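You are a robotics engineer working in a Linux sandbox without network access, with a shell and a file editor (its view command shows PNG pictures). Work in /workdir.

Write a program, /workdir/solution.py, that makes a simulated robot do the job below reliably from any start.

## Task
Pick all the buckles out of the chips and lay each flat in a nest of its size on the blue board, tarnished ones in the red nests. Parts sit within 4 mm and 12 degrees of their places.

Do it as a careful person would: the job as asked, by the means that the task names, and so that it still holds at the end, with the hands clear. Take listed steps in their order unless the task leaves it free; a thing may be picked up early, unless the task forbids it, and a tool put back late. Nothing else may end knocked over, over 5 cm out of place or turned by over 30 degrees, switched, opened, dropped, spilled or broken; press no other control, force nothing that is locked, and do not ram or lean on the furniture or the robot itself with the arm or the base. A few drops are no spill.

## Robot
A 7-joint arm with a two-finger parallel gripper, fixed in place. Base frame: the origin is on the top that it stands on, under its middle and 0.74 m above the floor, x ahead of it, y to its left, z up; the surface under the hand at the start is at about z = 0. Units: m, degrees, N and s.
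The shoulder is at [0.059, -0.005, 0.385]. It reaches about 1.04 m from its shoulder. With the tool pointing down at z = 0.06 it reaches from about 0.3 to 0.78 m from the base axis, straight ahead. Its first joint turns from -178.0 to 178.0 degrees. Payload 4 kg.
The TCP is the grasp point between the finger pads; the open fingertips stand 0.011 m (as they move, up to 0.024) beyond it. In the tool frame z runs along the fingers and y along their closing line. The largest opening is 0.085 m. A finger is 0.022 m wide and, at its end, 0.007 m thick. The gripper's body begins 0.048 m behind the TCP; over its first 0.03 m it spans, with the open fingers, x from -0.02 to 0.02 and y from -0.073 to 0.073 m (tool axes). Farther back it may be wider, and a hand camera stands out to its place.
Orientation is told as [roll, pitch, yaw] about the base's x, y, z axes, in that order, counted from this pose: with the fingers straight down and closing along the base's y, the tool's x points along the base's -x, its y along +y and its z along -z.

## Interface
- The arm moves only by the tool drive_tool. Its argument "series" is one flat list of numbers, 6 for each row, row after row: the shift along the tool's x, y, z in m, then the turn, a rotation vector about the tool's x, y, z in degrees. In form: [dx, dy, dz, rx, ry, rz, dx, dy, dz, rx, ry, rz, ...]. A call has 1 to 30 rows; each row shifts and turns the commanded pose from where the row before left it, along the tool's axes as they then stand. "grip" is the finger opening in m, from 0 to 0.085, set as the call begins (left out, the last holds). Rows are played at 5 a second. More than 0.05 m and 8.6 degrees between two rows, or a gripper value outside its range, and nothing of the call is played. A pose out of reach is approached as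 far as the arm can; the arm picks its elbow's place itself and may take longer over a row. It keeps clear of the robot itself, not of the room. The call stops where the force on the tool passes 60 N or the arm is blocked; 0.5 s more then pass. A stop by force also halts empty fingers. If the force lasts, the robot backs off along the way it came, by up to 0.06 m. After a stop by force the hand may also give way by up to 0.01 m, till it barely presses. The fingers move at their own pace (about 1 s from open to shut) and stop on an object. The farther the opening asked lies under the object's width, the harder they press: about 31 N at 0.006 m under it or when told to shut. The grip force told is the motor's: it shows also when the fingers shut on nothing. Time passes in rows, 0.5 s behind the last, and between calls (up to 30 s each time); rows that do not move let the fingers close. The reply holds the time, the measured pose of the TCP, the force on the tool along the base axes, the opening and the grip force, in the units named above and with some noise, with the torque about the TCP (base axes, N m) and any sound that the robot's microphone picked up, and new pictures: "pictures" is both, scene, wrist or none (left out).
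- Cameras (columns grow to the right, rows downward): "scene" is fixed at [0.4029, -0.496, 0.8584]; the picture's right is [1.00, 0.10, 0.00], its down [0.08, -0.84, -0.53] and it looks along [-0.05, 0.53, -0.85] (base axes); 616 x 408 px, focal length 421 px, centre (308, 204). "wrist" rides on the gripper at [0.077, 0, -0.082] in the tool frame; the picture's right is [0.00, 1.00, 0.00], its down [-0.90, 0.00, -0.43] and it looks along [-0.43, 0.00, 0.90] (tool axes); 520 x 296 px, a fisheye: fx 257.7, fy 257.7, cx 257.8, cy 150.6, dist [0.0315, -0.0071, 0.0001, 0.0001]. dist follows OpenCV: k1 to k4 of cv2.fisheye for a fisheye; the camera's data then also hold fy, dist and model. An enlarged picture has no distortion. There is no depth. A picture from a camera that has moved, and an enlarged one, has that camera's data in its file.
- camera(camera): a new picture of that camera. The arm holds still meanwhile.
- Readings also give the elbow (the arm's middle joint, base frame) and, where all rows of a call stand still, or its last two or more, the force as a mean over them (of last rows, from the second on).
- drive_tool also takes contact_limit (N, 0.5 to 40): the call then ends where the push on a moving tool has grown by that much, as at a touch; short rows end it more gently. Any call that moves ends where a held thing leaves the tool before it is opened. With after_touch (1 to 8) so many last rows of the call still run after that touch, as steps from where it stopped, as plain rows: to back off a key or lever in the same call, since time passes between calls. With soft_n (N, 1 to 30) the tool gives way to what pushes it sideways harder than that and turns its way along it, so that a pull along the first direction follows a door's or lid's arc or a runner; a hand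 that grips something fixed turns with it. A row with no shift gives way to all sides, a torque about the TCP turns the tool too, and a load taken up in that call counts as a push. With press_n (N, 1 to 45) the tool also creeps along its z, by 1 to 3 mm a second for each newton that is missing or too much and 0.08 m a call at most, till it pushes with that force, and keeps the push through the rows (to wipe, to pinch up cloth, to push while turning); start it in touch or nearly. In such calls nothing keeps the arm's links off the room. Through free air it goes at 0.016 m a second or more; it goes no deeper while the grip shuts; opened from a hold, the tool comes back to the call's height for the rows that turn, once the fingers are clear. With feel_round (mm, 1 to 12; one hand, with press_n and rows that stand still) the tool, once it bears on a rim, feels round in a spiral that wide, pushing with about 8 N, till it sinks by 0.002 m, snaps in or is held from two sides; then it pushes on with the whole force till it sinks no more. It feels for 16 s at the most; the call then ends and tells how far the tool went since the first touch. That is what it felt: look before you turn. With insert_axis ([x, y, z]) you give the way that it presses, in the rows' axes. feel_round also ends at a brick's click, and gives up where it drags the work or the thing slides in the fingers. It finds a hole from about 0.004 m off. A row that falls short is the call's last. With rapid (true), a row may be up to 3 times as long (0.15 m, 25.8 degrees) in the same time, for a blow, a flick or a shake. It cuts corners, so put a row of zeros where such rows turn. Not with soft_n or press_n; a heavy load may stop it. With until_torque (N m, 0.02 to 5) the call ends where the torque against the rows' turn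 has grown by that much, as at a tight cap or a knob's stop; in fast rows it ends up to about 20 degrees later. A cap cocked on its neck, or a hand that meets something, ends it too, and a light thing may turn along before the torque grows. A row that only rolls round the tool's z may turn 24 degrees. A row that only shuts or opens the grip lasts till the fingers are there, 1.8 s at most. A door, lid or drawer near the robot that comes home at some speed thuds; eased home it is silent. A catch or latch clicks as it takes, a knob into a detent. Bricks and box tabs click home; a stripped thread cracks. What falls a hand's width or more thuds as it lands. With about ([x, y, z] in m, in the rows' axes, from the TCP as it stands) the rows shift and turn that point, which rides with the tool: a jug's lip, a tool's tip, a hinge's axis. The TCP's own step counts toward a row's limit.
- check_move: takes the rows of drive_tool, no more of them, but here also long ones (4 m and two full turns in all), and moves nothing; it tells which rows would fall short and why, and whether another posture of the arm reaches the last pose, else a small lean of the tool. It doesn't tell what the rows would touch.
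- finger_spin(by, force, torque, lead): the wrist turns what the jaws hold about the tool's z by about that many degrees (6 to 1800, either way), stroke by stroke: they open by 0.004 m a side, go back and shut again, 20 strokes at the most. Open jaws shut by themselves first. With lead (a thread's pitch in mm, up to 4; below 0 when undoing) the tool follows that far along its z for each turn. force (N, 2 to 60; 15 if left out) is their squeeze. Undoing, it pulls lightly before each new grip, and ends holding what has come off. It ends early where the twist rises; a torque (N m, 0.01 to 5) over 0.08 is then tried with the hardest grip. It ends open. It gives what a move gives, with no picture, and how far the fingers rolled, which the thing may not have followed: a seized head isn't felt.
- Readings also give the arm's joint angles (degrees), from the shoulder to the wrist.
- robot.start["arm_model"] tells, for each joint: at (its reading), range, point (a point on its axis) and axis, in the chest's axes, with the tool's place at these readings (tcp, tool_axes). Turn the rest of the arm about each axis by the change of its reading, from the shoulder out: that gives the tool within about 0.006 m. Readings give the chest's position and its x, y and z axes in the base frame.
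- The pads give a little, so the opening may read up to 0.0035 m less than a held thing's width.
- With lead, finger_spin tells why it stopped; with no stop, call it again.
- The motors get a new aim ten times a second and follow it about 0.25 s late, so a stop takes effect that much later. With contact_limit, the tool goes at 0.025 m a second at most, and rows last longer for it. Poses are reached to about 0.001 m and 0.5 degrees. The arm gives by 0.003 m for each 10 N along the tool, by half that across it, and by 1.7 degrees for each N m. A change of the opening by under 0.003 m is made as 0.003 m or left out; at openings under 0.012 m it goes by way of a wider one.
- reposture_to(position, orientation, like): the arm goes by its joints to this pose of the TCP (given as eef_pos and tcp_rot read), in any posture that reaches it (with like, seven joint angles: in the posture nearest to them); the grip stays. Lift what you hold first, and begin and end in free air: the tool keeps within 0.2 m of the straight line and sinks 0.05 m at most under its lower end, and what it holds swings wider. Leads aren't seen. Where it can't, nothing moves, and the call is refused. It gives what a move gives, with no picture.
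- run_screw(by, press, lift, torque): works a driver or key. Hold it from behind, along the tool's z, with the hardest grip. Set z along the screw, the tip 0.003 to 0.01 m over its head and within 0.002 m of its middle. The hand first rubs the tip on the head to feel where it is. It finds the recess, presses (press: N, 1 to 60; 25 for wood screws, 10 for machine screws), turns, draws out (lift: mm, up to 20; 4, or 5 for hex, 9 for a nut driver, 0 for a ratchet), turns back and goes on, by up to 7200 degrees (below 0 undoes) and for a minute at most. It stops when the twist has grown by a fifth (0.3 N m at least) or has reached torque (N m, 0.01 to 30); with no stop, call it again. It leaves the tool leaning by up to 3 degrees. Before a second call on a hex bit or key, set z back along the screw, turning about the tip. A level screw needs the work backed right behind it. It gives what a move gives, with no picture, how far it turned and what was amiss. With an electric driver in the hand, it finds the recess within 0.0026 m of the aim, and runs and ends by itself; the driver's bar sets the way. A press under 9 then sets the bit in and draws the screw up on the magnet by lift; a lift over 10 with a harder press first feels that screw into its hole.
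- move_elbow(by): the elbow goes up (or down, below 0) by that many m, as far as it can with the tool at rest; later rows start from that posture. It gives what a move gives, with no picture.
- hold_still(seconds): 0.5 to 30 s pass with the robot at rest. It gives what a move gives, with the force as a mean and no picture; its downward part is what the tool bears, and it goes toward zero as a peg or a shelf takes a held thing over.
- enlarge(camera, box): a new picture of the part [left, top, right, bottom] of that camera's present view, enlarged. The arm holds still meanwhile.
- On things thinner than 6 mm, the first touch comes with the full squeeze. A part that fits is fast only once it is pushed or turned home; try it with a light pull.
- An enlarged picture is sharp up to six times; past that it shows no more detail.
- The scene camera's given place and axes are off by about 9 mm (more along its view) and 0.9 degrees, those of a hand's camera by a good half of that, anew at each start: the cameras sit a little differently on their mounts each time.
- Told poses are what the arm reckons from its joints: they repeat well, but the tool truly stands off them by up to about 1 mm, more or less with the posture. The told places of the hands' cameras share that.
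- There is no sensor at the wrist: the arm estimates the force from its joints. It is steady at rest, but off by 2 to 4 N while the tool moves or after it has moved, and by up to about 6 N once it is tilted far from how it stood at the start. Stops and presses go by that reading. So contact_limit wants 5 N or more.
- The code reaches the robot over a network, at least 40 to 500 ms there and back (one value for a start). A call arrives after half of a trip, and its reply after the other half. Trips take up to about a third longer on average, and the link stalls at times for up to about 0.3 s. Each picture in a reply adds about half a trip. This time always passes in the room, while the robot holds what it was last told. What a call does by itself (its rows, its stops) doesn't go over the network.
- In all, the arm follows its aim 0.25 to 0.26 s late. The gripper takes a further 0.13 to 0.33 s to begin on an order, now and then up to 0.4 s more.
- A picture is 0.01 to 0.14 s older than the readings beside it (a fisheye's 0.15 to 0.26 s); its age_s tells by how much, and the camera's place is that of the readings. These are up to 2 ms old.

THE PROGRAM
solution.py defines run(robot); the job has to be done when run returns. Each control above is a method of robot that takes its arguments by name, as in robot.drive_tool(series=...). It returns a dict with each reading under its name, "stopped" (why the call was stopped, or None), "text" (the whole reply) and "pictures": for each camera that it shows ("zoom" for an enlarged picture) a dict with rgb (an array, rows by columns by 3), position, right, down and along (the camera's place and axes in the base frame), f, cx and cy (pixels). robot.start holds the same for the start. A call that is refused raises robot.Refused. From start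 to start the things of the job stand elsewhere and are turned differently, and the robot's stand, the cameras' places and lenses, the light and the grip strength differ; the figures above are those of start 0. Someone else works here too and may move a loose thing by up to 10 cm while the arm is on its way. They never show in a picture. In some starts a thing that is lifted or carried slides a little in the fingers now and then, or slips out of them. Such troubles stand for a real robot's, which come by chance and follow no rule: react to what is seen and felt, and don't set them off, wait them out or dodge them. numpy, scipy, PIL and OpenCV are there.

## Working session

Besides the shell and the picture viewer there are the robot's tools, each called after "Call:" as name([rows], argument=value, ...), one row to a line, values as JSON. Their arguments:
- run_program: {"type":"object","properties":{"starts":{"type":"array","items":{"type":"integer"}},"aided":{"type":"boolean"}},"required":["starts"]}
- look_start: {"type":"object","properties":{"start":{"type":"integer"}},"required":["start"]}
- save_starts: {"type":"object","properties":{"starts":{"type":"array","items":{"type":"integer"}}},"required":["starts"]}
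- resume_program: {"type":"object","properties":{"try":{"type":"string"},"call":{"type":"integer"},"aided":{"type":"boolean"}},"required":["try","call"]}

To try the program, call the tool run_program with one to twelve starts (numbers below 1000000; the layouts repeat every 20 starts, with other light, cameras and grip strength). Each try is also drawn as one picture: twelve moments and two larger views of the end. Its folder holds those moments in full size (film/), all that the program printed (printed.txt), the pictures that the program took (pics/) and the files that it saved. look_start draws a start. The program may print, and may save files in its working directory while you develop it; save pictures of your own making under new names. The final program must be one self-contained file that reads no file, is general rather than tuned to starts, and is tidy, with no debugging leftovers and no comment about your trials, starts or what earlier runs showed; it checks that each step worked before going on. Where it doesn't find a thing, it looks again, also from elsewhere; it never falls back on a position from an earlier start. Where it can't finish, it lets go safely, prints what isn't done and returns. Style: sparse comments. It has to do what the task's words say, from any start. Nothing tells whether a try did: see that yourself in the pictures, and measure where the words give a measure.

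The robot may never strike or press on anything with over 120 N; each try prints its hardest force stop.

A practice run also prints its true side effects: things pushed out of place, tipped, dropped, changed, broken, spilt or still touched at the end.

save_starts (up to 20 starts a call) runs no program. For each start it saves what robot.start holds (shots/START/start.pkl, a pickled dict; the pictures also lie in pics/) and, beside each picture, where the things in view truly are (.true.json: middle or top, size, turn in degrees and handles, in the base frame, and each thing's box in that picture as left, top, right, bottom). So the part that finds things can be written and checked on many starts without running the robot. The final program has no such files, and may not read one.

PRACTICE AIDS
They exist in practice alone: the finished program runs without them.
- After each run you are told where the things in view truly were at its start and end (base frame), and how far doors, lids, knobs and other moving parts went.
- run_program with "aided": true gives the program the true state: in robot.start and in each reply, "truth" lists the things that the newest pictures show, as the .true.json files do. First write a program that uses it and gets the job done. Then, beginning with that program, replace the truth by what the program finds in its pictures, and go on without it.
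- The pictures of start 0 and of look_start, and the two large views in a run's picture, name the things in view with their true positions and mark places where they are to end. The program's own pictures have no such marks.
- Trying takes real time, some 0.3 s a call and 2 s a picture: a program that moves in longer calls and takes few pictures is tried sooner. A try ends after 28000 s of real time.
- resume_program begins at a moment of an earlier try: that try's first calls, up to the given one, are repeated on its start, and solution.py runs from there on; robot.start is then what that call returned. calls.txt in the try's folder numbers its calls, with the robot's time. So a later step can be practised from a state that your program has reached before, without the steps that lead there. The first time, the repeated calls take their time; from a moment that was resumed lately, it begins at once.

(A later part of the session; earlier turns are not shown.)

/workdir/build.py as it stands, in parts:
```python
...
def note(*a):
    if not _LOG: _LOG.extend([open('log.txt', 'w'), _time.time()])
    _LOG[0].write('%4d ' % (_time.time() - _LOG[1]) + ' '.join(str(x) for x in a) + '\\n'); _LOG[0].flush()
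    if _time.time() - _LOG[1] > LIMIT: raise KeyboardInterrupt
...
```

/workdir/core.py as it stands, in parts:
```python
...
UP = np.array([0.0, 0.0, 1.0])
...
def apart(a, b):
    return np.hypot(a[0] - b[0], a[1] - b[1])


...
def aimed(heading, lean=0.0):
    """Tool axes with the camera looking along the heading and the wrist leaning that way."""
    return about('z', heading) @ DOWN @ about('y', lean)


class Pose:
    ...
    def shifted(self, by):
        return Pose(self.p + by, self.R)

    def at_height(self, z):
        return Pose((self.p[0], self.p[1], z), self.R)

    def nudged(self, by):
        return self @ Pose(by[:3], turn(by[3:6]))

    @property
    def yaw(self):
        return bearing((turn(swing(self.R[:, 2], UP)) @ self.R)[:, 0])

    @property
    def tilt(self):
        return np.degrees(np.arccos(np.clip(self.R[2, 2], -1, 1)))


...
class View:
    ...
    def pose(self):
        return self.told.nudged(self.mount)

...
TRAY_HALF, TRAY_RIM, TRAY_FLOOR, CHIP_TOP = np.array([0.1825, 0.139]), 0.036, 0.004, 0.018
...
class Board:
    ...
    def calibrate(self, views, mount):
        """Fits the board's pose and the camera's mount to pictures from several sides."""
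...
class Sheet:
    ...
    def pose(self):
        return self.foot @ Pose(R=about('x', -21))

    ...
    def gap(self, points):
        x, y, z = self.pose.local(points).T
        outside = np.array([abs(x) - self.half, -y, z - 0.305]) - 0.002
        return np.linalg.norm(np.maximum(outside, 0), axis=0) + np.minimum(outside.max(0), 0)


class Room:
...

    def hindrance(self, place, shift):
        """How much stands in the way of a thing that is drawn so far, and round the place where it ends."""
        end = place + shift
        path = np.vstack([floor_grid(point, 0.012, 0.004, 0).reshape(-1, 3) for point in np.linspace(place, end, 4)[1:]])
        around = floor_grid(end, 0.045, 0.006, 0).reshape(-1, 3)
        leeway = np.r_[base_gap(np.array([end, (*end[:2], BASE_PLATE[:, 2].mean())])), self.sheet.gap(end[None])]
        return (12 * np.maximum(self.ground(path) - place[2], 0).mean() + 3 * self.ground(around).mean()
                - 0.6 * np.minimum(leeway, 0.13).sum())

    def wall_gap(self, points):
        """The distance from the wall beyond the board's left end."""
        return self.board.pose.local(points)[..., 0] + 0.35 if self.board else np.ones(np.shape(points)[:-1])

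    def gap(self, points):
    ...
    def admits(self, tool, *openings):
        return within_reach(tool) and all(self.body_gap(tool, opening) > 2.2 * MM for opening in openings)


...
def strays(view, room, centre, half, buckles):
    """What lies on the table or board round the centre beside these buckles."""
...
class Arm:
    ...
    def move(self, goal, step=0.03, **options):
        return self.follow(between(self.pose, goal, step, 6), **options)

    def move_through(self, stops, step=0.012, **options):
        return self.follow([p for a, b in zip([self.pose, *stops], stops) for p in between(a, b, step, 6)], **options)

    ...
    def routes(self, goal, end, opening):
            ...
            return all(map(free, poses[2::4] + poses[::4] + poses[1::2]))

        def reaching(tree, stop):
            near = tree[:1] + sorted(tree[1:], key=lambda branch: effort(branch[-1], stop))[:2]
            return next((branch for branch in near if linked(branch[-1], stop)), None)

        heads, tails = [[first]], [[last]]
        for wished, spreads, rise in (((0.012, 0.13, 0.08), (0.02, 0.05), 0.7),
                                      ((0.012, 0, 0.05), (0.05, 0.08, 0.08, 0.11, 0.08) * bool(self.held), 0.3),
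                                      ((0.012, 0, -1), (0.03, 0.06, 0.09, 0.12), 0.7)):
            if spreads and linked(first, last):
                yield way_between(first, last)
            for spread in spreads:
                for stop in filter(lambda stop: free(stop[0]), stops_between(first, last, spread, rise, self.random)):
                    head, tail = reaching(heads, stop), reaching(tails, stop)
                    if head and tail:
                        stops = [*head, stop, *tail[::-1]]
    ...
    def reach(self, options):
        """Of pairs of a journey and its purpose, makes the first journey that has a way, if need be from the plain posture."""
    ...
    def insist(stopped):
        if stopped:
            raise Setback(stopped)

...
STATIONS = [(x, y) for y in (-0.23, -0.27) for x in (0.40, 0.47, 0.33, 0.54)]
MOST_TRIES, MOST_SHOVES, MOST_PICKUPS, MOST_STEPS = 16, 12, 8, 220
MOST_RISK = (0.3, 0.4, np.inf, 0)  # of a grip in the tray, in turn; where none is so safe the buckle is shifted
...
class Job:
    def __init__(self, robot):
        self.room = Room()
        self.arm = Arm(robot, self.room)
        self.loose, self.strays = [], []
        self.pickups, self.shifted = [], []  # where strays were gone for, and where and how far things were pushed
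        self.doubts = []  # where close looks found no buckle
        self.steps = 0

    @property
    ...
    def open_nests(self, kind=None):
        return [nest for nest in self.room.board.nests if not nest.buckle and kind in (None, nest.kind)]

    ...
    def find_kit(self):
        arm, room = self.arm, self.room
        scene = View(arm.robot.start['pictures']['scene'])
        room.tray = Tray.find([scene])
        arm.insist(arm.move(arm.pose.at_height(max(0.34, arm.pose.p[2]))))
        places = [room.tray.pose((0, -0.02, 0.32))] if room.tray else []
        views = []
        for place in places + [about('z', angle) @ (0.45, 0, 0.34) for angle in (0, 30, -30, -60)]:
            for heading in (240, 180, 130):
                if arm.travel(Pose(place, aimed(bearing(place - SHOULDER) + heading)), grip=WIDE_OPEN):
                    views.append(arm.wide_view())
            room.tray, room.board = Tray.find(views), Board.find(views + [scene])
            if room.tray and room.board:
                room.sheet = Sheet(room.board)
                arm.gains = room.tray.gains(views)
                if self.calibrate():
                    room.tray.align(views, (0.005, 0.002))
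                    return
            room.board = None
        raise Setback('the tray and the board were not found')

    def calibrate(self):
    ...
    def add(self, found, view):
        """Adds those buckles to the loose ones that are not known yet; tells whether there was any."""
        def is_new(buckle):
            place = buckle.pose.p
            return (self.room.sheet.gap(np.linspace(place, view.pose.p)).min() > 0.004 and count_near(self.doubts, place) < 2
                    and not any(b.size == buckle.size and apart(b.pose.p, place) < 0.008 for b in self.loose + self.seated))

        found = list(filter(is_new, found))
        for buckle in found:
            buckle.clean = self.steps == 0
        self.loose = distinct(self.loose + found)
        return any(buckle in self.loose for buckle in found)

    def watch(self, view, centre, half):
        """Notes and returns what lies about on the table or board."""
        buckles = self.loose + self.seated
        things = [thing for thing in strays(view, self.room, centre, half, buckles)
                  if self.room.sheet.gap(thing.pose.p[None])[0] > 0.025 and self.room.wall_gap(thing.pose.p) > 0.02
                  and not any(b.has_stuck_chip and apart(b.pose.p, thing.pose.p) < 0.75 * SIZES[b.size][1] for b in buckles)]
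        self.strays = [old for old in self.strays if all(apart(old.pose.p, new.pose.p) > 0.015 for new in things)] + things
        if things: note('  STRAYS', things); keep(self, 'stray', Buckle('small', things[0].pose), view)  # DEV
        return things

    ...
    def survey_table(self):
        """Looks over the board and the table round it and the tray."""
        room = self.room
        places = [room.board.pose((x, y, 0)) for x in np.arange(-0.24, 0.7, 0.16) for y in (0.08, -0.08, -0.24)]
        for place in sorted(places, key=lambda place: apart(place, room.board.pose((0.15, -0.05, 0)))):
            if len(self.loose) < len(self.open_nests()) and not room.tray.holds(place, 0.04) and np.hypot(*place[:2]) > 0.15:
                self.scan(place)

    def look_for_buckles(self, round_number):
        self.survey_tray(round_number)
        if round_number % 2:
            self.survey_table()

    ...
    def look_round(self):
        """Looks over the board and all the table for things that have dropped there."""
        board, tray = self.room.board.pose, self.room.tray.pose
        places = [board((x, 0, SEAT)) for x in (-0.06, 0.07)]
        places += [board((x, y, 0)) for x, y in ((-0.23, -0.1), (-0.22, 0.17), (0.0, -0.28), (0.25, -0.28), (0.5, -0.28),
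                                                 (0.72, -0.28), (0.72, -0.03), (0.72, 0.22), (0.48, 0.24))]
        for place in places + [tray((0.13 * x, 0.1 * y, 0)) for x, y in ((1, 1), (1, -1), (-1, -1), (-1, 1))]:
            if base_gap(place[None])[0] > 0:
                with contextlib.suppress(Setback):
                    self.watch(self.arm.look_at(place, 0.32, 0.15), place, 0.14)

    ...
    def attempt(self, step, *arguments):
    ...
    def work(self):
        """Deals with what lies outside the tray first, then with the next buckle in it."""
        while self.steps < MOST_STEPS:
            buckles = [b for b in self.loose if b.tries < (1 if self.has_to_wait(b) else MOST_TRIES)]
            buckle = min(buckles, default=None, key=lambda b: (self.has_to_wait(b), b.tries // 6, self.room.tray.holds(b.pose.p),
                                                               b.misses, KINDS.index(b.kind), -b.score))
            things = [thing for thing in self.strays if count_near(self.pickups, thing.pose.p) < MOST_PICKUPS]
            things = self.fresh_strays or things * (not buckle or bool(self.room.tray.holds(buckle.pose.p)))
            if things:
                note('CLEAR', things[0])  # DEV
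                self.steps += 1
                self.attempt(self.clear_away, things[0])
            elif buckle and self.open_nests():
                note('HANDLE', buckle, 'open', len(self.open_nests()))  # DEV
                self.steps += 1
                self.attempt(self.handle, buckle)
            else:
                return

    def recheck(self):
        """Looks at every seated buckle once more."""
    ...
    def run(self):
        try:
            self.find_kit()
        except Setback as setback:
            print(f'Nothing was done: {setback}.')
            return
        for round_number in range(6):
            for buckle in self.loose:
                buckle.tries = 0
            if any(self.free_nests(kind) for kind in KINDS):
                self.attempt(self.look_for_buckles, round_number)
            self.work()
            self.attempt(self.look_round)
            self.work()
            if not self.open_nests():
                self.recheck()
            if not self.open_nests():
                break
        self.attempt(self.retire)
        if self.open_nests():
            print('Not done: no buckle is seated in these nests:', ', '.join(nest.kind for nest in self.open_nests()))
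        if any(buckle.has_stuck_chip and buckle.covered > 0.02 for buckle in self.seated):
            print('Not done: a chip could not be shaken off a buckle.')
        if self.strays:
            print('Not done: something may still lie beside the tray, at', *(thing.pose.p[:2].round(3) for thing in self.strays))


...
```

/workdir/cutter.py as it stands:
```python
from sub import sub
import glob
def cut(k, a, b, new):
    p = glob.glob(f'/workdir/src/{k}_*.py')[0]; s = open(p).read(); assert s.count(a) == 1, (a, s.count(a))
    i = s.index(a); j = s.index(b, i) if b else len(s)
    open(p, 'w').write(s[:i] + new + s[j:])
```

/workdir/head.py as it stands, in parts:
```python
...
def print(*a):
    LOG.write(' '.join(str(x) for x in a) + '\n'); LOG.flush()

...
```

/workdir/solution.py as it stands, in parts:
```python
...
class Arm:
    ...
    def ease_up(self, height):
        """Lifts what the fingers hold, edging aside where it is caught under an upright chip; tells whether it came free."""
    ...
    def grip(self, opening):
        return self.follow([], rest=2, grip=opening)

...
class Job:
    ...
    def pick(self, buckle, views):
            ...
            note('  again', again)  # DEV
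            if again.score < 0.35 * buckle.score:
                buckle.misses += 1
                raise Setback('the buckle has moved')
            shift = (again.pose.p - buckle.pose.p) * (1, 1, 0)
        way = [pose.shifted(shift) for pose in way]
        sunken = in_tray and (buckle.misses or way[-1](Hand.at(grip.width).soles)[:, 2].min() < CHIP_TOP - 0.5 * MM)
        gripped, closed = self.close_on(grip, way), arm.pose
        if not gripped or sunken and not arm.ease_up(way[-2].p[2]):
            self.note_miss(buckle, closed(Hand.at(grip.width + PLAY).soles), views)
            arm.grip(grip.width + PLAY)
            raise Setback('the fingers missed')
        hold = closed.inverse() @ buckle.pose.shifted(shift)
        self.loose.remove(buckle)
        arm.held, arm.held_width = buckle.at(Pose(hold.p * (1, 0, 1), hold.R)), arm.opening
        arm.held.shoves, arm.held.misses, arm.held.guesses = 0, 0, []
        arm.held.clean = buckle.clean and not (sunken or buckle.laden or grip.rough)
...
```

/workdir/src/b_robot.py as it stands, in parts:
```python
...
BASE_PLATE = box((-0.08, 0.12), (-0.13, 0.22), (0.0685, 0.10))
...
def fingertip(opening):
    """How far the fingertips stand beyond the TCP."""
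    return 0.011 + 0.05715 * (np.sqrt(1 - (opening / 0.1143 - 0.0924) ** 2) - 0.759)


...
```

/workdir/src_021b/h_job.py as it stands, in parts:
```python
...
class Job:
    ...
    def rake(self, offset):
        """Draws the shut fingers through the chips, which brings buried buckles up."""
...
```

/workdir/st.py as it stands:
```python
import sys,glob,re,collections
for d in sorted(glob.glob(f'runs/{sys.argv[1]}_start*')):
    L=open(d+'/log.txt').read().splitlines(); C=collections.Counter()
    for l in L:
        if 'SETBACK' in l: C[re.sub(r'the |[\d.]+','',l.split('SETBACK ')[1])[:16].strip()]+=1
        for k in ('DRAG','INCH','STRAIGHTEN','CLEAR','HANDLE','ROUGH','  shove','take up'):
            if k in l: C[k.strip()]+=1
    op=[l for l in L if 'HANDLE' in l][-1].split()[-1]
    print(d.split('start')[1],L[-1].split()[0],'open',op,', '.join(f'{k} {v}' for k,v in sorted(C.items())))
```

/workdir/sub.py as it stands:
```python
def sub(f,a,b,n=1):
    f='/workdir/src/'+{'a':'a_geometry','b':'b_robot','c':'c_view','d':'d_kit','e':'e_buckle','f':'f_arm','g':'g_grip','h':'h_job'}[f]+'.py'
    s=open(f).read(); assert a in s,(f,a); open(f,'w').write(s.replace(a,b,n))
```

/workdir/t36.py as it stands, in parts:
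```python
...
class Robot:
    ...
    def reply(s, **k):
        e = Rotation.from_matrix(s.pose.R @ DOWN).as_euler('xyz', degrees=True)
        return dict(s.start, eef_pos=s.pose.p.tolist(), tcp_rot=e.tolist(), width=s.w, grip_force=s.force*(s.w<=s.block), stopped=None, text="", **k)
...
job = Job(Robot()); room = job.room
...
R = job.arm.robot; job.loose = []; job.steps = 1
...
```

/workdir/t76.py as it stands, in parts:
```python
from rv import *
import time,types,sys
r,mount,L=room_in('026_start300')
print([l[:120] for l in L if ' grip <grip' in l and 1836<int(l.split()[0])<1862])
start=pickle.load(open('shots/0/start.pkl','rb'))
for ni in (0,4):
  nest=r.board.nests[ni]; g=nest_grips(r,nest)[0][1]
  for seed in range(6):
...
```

```bash
cd /workdir; cat > e5.py <<'EOF'
from cutter import *
sub('h', '''        things = [thing for thing in strays(view, self.room, centre, half, buckles)
                  if self.room.sheet.gap(thing.pose.p[None])[0] > 0.025 and self.room.wall_gap(thing.pose.p) > 0.02
''', '''        things = [thing for thing in strays(view, self.room, centre, half, buckles) if self.room.is_work_area(thing.pose.p)
''')
sub('d', '''    def hindrance(self''', '''    def is_work_area(self, place):
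        """Whether the place is away from the card, the wall and the mast, whose edges look like stray things."""
        return self.sheet.gap(place[None])[0] > 0.025 and self.wall_gap(place) > 0.02 and (place[0] > -0.05 or place[1] > 0.26)

    def hindrance(self''')
sub('h', "((-0.23, -0.1), (-0.22, 0.17), (0.0", "((-0.2, -0.1), (-0.2, 0.14), (0.0")
sub('h', '''        for place in sorted(places, key=lambda place: apart(place, room.board.pose((0.15, -0.05, 0)))):
''', '''        places.sort(key=lambda place: apart(place, room.board.pose((0.15, -0.05, 0))))
        for place in places + [BASE_PLATE[1] - (inward, 0.04, 0) for inward in (0.03, 0.11)]:
''')
sub('h', '''    def look_for_buckles(self, round_number):
''', '''    def rake(self, backwards):
        """Draws the shut fingers to and fro just above the chips, so that a buckle that stands on its edge falls over."""
        arm, room, half = self.arm, self.room, TRAY_HALF - 0.025
        for lane, y in enumerate(np.linspace(-half[1], half[1], 11)):
            spots = [room.tray.pose((x, y, CHIP_TOP + 0.005 + fingertip(0))) for x in np.linspace(-half[0], half[0], 14)]
            ways = [[tool for tool in (Pose(spot, aimed(room.tray.pose.yaw + heading)) for spot in spots) if room.admits(tool, 0)]
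                    for heading in (90, 270)]
            ways = [way[::-1] if (lane + backwards) % 2 else way for way in sorted(ways, key=len, reverse=True) if way]
            way = arm.reach(((way[0].shifted(0.03 * UP), way, 0), way) for way in ways)
            if way:
                arm.move_through(way, 0.025, contact_limit=12)
                arm.insist(arm.move(arm.pose.shifted(0.03 * UP)))

    def look_for_buckles(self, round_number):
        if round_number > 2 and len(self.loose) < len(self.open_nests()):
            self.attempt(self.rake, round_number % 2)
''')
sub('h', "if self.calibrate():", "if self.attempt(self.calibrate):")
sub('h', "MOST_TRIES, MOST_SHOVES, MOST_PICKUPS, MOST_STEPS = 16, 12, 8, 220", "MOST_TRIES, MOST_SHOVES, MOST_PICKUPS, MOST_SECONDS = 16, 12, 8, 6000")
sub('h', "        self.steps = 0\n", "        self.undisturbed = True\n")
sub('h', "buckle.clean = self.steps == 0", "buckle.clean = self.undisturbed")
sub('h', "        while self.steps < MOST_STEPS:\n", "        while self.has_time:\n")
sub('h', '''                self.steps += 1
                self.attempt(self.clear_away, things[0])
''', '''                self.attempt(self.clear_away, things[0])
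''')
sub('h', '''                self.steps += 1
                self.attempt(self.handle, buckle)
            else:
                return
''', '''                self.attempt(self.handle, buckle)
            else:
                return
            self.undisturbed = False
''')
sub('h', '''            if not self.open_nests():
                break
''', '''            if not self.open_nests() or not self.has_time:
                break
''')
sub('h', '''    @property
    def seated(self):''', '''    @property
    def has_time(self):
        return self.arm.reply['t'] < MOST_SECONDS

    @property
    def seated(self):''')
EOF
python3 e5.py; grep -n "steps" src/* x_full.py t36.py | grep -v "^src/[abcdeg]"; cat x_full.py; cat build.py
```

```text
src/f_arm.py:50:        path = [pose for a, b in zip([self.pose, *path], path) for pose in short_steps(a, b)]
t36.py:36:R = job.arm.robot; job.loose = []; job.steps = 1
LIMIT = 5200
import sys, glob, re
DEV = '''
import time as _time
_LOG = []
def note(*a):
    if not _LOG: _LOG.extend([open('log.txt', 'w'), _time.time()])
    _LOG[0].write('%4d ' % (_time.time() - _LOG[1]) + ' '.join(str(x) for x in a) + '\\n'); _LOG[0].flush()
    if _time.time() - _LOG[1] > LIMIT: raise KeyboardInterrupt
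LIMIT = 3600
def truth(job, point, nest=None):
    things = [k for k in job.arm.shot.get('truth') or [] if apart(k['centre'], point) < 0.03]
    if not things: return ''
    k = min(things, key=lambda k: np.linalg.norm(k['centre'] - point))
    if nest: return f"| TRUE {((job.room.board.pose @ nest.seat).local(k['centre']) / MM).round(1)} yaw {wrap(k['yaw'] - job.room.board.pose.yaw):.0f} tilt {k['tilt']} z {k['foot_top_z']}"
    return f"| true {k['name'][:4]} {(np.array(k['centre']) / MM).round()} yaw {k['yaw']} tilt {k['tilt']}"
def robot_keys(arm): return set(arm.robot.start) | {'stopped', 'text', 'pictures', 'truth'}
_KEPT = []
def keep(job, tag, b, v):
    if tag == 'inspect' and len(b.guesses) < 7 and b.score > 0.5: return
    import pickle, os
    os.makedirs('views', exist_ok=True); _KEPT.append(0)
    pickle.dump(dict(tag=tag, t=int(_time.time() - _LOG[1]), size=b.size, pose=(b.pose.p, b.pose.R), guesses=[(g.p, g.R) for g in b.guesses], pic=dict(job.arm.shot['pictures']['zoom']), tool=(v.tool.p, v.tool.R), opening=v.opening, mount=v.mount.copy(), gains=job.arm.gains, truth=job.arm.shot.get('truth'), board=(job.room.board.pose.p, job.room.board.pose.R)), open('views/%03d.pkl' % len(_KEPT), 'wb'))
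np.set_printoptions(suppress=True, linewidth=200, legacy='1.25')
_view_by = Arm.view_by; _LEAF = []
def _watched(self, *a, **k):
    v = _view_by(self, *a, **k)
    for t in self.shot.get('truth') or []:
        if 'buckle' not in t['name'] and (not _LEAF or np.abs(np.subtract(_LEAF[-1], [*t['centre'], t['yaw'] / 500])).max() > 0.0015):
            _LEAF.append([*t['centre'], t['yaw'] / 500]); note('LEAFLET', t['centre'], t['yaw'])
    return v
Arm.view_by = _watched
'''
TAIL = '''
_run = run
def run(robot):
    try: _run(robot)
    except KeyboardInterrupt: print('TIME LIMIT')
    except Exception:
        import traceback; open('error.txt', 'w').write(traceback.format_exc()); print('CRASH', traceback.format_exc().splitlines()[-1])
'''
parts = sorted(glob.glob('/workdir/src/[a-y]_*.py'))
text = ''.join(open(p).read() for p in parts)
mode = sys.argv[1] if len(sys.argv) > 1 else 'dev'
if mode == 'final':
    open('/workdir/solution.py', 'w').write(''.join(l for l in text.splitlines(True) if '# DEV' not in l))
else:
    open('/workdir/core.py', 'w').write(text + '\n\ndef note(*a): print(*a)\nnp.set_printoptions(suppress=True, linewidth=200, legacy="1.25")\n')
    if mode != 'core':
        open('/workdir/solution.py', 'w').write(text + DEV + (open(mode).read() if mode != 'dev' else '') + TAIL)
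```

```bash
cd /workdir; cat > e6.py <<'EOF'
from cutter import *
sub('h', '''                return
            self.undisturbed = False
''', '''                return
''')
sub('h', '''        while self.has_time:
''', '''        self.undisturbed = False
        while self.has_time:
''')
sub('h', "16, 12, 8, 6000", "16, 12, 8, 5400")
EOF
python3 e6.py; cat > x_full.py <<'EOF'
LIMIT = 4600
_retire = Job.retire
def _retire_after_rake(self):
    if self.arm.reply['t'] < 2200:
        note('RAKE TEST'); self.attempt(self.rake, 0); note('RAKE END')
    _retire(self)
Job.retire = _retire_after_rake
EOF
sed -i 's/job.steps = 1/job.undisturbed = False/' t36.py; cat >> t36.py <<'EOF'
t0 = time.time(); job.arm.held = None; R.block = 0; job.attempt(job.rake, 1); print('rake', time.time() - t0)
print(os.popen('tail -8 log.txt | cut -c1-110').read())
job.loose = []; job.survey_table(); print(job.has_time)
EOF
python3 build.py x_full.py; timeout 500 python3 t36.py 2>&1 | tail -22 | cut -c1-160
```

```text
  40   shed 62 0
  40   held <small [566.2 348.5  55.7] yaw -92.9 tilt 55.2 s 0.05 c 0.05 b -0.12> was 0.02 change [-8.1  0.2 -3. ] [ 7.1 -7.1  1.3] 
  40 SETBACK no buckle shows in the fingers
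  41   option 7.0 risk 0.0 of 676
  41   grip <grip h 0 lean 45 along 4.1 sink 3.0 bite 1.8 span 3.9> for None
  41   again <small [125.   39.9   2.1] yaw 21.2 tilt 0.4 s -0.04 c 0.03 b -0.10>
  41   closed 33.2 of 33.2 high 0.0 25
  41   place small [ 36. -42.] drop 6.9 short 0.0
  41   held <small [126.  223.5  31.2] yaw -3.2 tilt 4.4 s 0.03 c 0.04 b -0.07> was -0.04 change [ 0.4 -0.5 -0. ] [ 3.6 -2.5 -3.2] 
  41 SETBACK no buckle shows in the fingers

rake 0.7887454032897949
  42     at [0.2985 0.3404 0.0475] [0.0, 0.0, 90.0] h 35 q [-12  40 -45  90  30  63 140] F [0.0, 0.0, 0.0] w 0
  42     at [0.2985 0.3404 0.0775] [0.0, 0.0, 90.0] h 35 q [-12  40 -45  90  30  63 140] F [0.0, 0.0, 0.0] w 0
  42     at [0.2985 0.3632 0.0775] [0.0, 0.0, 90.00000000000003] h 33 q [-12  40 -45  90  30  63 140] F [0.0, 
  42     at [0.6135 0.3632 0.0475] [0.0, 0.0, 90.0] h 57 q [-12  40 -45  90  30  63 140] F [0.0, 0.0, 0.0] w 0
  42     at [0.6135 0.3632 0.0775] [0.0, 0.0, 90.0] h 57 q [-12  40 -45  90  30  63 140] F [0.0, 0.0, 0.0] w 0
  42     at [0.6135 0.386  0.0775] [0.0, 0.0, 90.0] h 55 q [-12  40 -45  90  30  63 140] F [0.0, 0.0, 0.0] w 0
  42     at [0.2985 0.386  0.0475] [0.0, 0.0, 90.00000000000001] h 32 q [-12  40 -45  90  30  63 140] F [0.0, 
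  42     at [0.2985 0.386  0.0775] [0.0, 0.0, 90.00000000000001] h 32 q [-12  40 -45  90  30  63 140] F [0.0, 

True
```

```bash
cd /workdir; python3 st.py 026 | cut -c1-220; grep -h "SETBACK" runs/026_*/log.txt | sed 's/^ *[0-9]* //; s/[0-9]\+/N/g' | cut -c1-90 | sort | uniq -c | sort -rn
```

```text
300 5204 open 1 CLEAR 19, DRAG 6, HANDLE 91, INCH 3, ROUGH 3, STRAIGHTEN 4, buckle has to be 5, fingers missed 11, no place to look 7, shove 6, stopped in row : 12
301 2401 open 1 CLEAR 1, DRAG 3, HANDLE 49, ROUGH 1, STRAIGHTEN 4, arm fell short 1, buckle has to be 3, fingers missed 3, stopped in row : 1
302 5204 open 1 CLEAR 2, DRAG 18, HANDLE 154, INCH 4, ROUGH 64, STRAIGHTEN 3, again stopped in 1, buckle has to be 18, fingers missed 65, stopped in row : 11, take up 1
303 4469 open 1 CLEAR 12, DRAG 4, HANDLE 84, INCH 3, ROUGH 3, STRAIGHTEN 3, arm fell short 1, buckle has to be 4, fingers missed 8, no place to look 1, shove 10, stopped in row : 2, take up 3
304 2688 open 1 CLEAR 6, HANDLE 44, INCH 3, STRAIGHTEN 4, fingers missed 2, take up 2
305 2041 open 1 CLEAR 4, HANDLE 43, STRAIGHTEN 2, fingers missed 1, stopped in row : 1, take up 1
306 3234 open 1 CLEAR 3, DRAG 4, HANDLE 63, STRAIGHTEN 2, arm fell short 1, buckle has to be 4, fingers missed 3, no place to look 1, shove 10, stopped in row : 1, take up 1
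307 4283 open 1 CLEAR 22, DRAG 14, HANDLE 66, ROUGH 3, STRAIGHTEN 10, arm fell short 1, buckle has to be 14, fingers missed 8, take up 1
308 2367 open 1 CLEAR 2, DRAG 5, HANDLE 52, ROUGH 5, STRAIGHTEN 3, buckle has to be 5, fingers missed 7, take up 1
309 5202 open 1 CLEAR 68, DRAG 1, HANDLE 88, INCH 3, STRAIGHTEN 13, shove 7, stopped in row : 1, take up 35
310 2301 open 1 CLEAR 1, DRAG 3, HANDLE 49, ROUGH 1, buckle has to be 3, fingers missed 3, stopped in row : 3
311 1764 open 1 CLEAR 3, HANDLE 41, STRAIGHTEN 1
    111 SETBACK the fingers missed
     56 SETBACK the buckle has to be shifted first
     31 SETBACK stopped in row N: the held thing left the tool; the commanded pose is now the meas
      9 SETBACK no place to look from
      4 SETBACK the arm fell short
      1 SETBACK stopped in row N: the force on the tool passed its limit at N N (the readings are 
      1 SETBACK again stopped in row N: the held thing left the tool; the commanded pose is now th
```

```bash
cd /workdir; python3 hs.py 026_start300 1400 5200 | cut -c1-130 | head -70
```

```text
1416 smal [71 245 20] t0 s.96 c.00 T-
1421 smal [490 -62 17] t1 s.80 c.00 T- G(90,15,b3.3) 28/28 h-0.0 10N shed set
1485 smal [369 -374 2] t0 s.90 c.00 T- ok G(39,51,b1.5) 37/38 h-0.3 20N LOST
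1537 smal [163 190 20] t24 s.90 c.00 T- G(180,25,b3.2) 33/33 h0.0 21N set
1574 smal [369 -374 2] t0 s.90 c.00 T- ok G(39,51,b1.5) 37/38 h0.1 21N place
1639 smal [121 194 20] t1 s.84 c.00 T-
1648 smal [477 30 16] t4 s.85 c.00 T- G(270,18,b3.5) 28/28 h0.2 10N shed set
1702 smal [270 -276 2] t0 s.87 c.00 T- ok G(141,39,b1.3) 38/38 h0.2 21N LOST
1750 smal [263 -269 2] t180 s0.42 c.00 T-
1766 smal [320 -256 2] t0 s.91 c.00 T- ok G(141,39,b1.3) 37/38 h1.1 20N LOST
1800 smal [314 -252 2] t0 s.90 c.00 T- ok G(141,39,b1.3) 37/38 h0.5 20N LOST
1836 smal [312 -246 2] t0 s.90 c.00 T- ok G(141,39,b1.3) 37/38 h0.0 21N LOST
1924 smal [465 -124 12] t32 s.55 c.22 T- G(0,62,b2.1) 33/33 h-0.8 8N shed set
1983 smal [270 -276 2] t0 s.91 c.00 T- ok G(141,39,b1.3) 35/38 h0.2 0N 
2012 smal [272 -273 2] t0 s.91 c.00 T- ok G(141,39,b1.3) 37/38 h0.0 21N LOST
2051 smal [400 -43 14] t28 s.76 c.02 T- drag -6 -6 0 
2085 tarn [347 -6 13] t29 s.57 c.08 T- drag 6 6 0 
2114 smal [396 -42 14] t30 s.75 c.02 T- R(135,0,b5.0) 44/38 h2.7 1N 
2133 tarn [348 -6 12] t28 s.64 c.02 T- R(315,0,b2.7) 42/36 h2.8 0N 
2156 smal [396 -42 15] t31 s.84 c.00 T- R(225,0,b4.0) 39/33 h14.0 0N 
2177 tarn [346 -9 13] t30 s.35 c.06 T- G(180,14,b1.1) 32/33 h0.3 5N LOST
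2220 tarn [346 -8 14] t28 s.73 c.00 T- G(90,-14,b3.6) 26/28 h3.3 4N 
2259 tarn [344 -14 15] t28 s.72 c.00 T- G(90,-26,b3.8) 25/28 h0.9 1N 
2286 tarn [344 -16 15] t26 s.75 c.00 T- G(180,-15,b3.2) 39/33 h6.9 0N 
2322 smal [396 -42 15] t30 s.76 c.02 T- drag -8 0 0 
2357 tarn [345 -16 14] t26 s.76 c.00 T- drag 6 6 0 
2391 smal [396 -37 15] t33 s.65 c.03 T- G(0,25,b3.1) 30/33 h0.1 0N 
2434 tarn [348 -16 13] t24 s.76 c.00 T- G(180,-20,b3.0) 31/33 h1.5 0N 
2467 smal [397 -39 15] t30 s.62 c.02 T- drag -6 6 0 
2491 tarn [367 3 19] t16 s.70 c.00 T- G(90,-5,b3.8) 25/28 h1.0 0N 
2523 smal [369 -1 19] t12 s.89 c.00 T- G(90,-9,b3.6) 28/28 h-0.5 11N shed set
2573 smal [221 -227 2] t0 s.89 c.00 T- ok G(141,39,b1.3) 37/38 h0.3 20N place
2628 smal [54 228 26] t1 s.90 c.00 T- shove
2668 smal [55 229 26] t2 s.83 c.00 T- INCH shove
2702 smal [54 227 26] t0 s.80 c.00 T- shove
2731 smal [51 225 26] t2 s.81 c.00 T- INCH shove
2771 smal [44 218 25] t16 s.77 c.00 T- shove
2803 smal [37 212 24] t11 s.76 c.00 T- shove
2832 smal [34 209 20] t0 s.79 c.00 T-
2843 smal [376 -44 17] t50 s0.07 c.27 T-
2860 tarn [348 -17 13] t21 s.72 c.00 T- G(270,50,b4.2) 28/28 h-0.6 11N shed set
2928 tarn [370 -375 2] t0 s.63 c.00 T- str ok G(90,35,b2.5) 28/28 h0.3 25N LOST
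2988 tarn [294 -319 2] t0 s.63 c.00 T- ok G(90,62,b2.3) 28/28 h-0.2 23N set
3051 tarn [356 -378 2] t0 s.64 c.00 T- ok G(90,35,b2.5) 28/28 h-0.9 24N place
3120 tarn [186 55 20] t0 s.87 c.00 T- S1 S1
3193 CLEAR [-98 176 4] 14x7 chip True no place to look from
3242 CLEAR [ 7 559 4] 13x3 chip True
3315 survey 1
3356 smal [114 187 20] t7 s.37 c.00 T- str S1
3415 CLEAR [ 82 127 4] 13x2 chip True
3419 tarn [526 -35 15] t10 s.45 c.00 T- G(90,9,b3.5) 28/28 h1.1 12N shed set
3473 tarn [368 -375 2] t0 s.63 c.00 T- str ok G(90,62,b2.3) 28/28 h-0.2 24N set
3526 tarn [300 -259 2] t0 s.74 c.00 T- ok G(39,43,b1.4) 37/38 h-0.1 21N LOST
3565 tarn [201 -59 2] t180 s.62 c.00 T- G(0,30,b1.9) 33/33 h0.9 22N set
3603 tarn [319 -326 2] t0 s.62 c.00 T- ok G(90,62,b2.3) 28/28 h-0.2 25N set
3664 tarn [224 -235 2] t0 s.73 c.00 T- ok G(39,43,b1.4) 37/38 h0.5 21N place
3702 tarn [136 106 20] t0 s.88 c.00 T- S1 S2
3780 CLEAR [-97 176 4] 14x6 chip True no place to look from
3850 CLEAR [ 11 564 4] 8x4 chip True
3861 CLEAR [ 53 606 4] 11x4 chip True
3950 survey 2
3950 smal [536 -226 22] t72 s.04 c.08 T-
3959 smal [615 -87 12] t39 s0.04 c.35 T- S1 S3 S1
4043 CLEAR [-123 185 4] 13x4 chip True S1 str INCH drag -60 0 0
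4207 CLEAR [ 13 567 4] 11x5 chip True no place to look from
4242 CLEAR [ 32 585 4] 13x5 chip True no place to look from
4261 CLEAR [ 47 601 4] 28x5 chip False no place to look from
4275 CLEAR [161 93 4] 14x3 chip True
4325 CLEAR [-94 181 4] 18x8 chip True
4483 survey 0
```

```bash
cd /workdir; python3 - <<'EOF'
from cutter import *
sub('f', "* bool(self.held), 0.3),", "* bool(self.held), 0.1),")
EOF
python3 build.py core; python3 t76.py 2>&1 | grep -v "grips for" | cut -c1-100; grep -h -B3 "force on the tool passed" runs/026_*/log.txt | cut -c1-220 | head; grep -l "force on the tool passed" runs/026_*/log.txt
```

```text
['1848   grip <grip h 141 lean 39 along 0.0 sink 2.0 bite 1.3 span 1.1> for [-108.  -94.]']
0 [0.05  0.259 0.091] 2 n 30 zmax 0.126 min beside 0.085 at goal 0.039 rows<4cm 1 2.7
0 [0.05  0.259 0.091] 2 n 21 zmax 0.128 min beside 0.051 at goal 0.039 rows<4cm 1 1.6
0 [0.05  0.259 0.091] 2 n 34 zmax 0.101 min beside 0.05 at goal 0.039 rows<4cm 1 2.4
0 [0.05  0.259 0.091] 2 n 21 zmax 0.122 min beside 0.049 at goal 0.039 rows<4cm 1 2.6
0 [0.05  0.259 0.091] 2 n 23 zmax 0.162 min beside 0.063 at goal 0.039 rows<4cm 1 1.4
0 [0.05  0.259 0.091] 2 n 24 zmax 0.114 min beside 0.052 at goal 0.039 rows<4cm 1 1.8
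4 [0.097 0.272 0.092] -22 n 25 zmax 0.181 min beside 0.061 at goal 0.052 rows<4cm 0 0.9
4 [0.097 0.272 0.092] -22 n 23 zmax 0.124 min beside 0.054 at goal 0.052 rows<4cm 0 1.8
4 [0.097 0.272 0.092] -22 n 20 zmax 0.107 min beside 0.056 at goal 0.052 rows<4cm 0 1.5
4 [0.097 0.272 0.092] -22 n 23 zmax 0.187 min beside 0.071 at goal 0.052 rows<4cm 0 1.5
4 [0.097 0.272 0.092] -22 n 31 zmax 0.156 min beside 0.061 at goal 0.052 rows<4cm 0 1.2
4 [0.097 0.272 0.092] -22 n 28 zmax 0.123 min beside 0.06 at goal 0.052 rows<4cm 0 1.8
3516     at [0.0049 0.3184 0.0407] [0.0, -0.2, -130.3] h 130 q [  96   49   -5  130   63    4 -112] F [0.1, -0.1, 0.6] w 0.0376 4.3 e [0. 0. 0.]  
3517     at [0.0051 0.3184 0.0408] [0.0, -0.2, -130.4] h 130 q [  96   49   -5  130   63    4 -112] F [-0.1, -0.3, 1.1] w 0.0372 19.2 e [0. 0. 0.]  
3517   closed 37.2 of 36.2 high -0.2 19.2
3518     at [0.0051 0.3183 0.0426] [0.1, -0.5, -130.4] h 130 q [  93   49   -8  129   66    6 -115] F [1.2, -0.4, -0.6] w 0.0372 19.6 e [0. 0. 0.] stopped in row 3: the force on the tool passed its limit at 60 N (the rea
3518 SETBACK stopped in row 3: the force on the tool passed its limit at 60 N (the readings are from after the st
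runs/026_start302/log.txt
```

```bash
cd /workdir; python3 - <<'EOF'
from cutter import *
sub('h', "if not gripped or sunken and not arm.ease_up(way[-2].p[2]):", "if not gripped or (sunken or grip.rough) and not arm.ease_up(way[-2].p[2]):")
EOF
python3 build.py x_full.py; timeout 300 python3 t36.py 2>&1 | tail -3 | cut -c1-100; rm -rf src_027; cp -r src src_027; python3 -m pyflakes solution.py 2>/dev/null | head
```

```text
  41     at [0.2985 0.386  0.0775] [0.0, 0.0, 90.00000000000001] h 32 q [-12  40 -45  90  30  63 140

True
```

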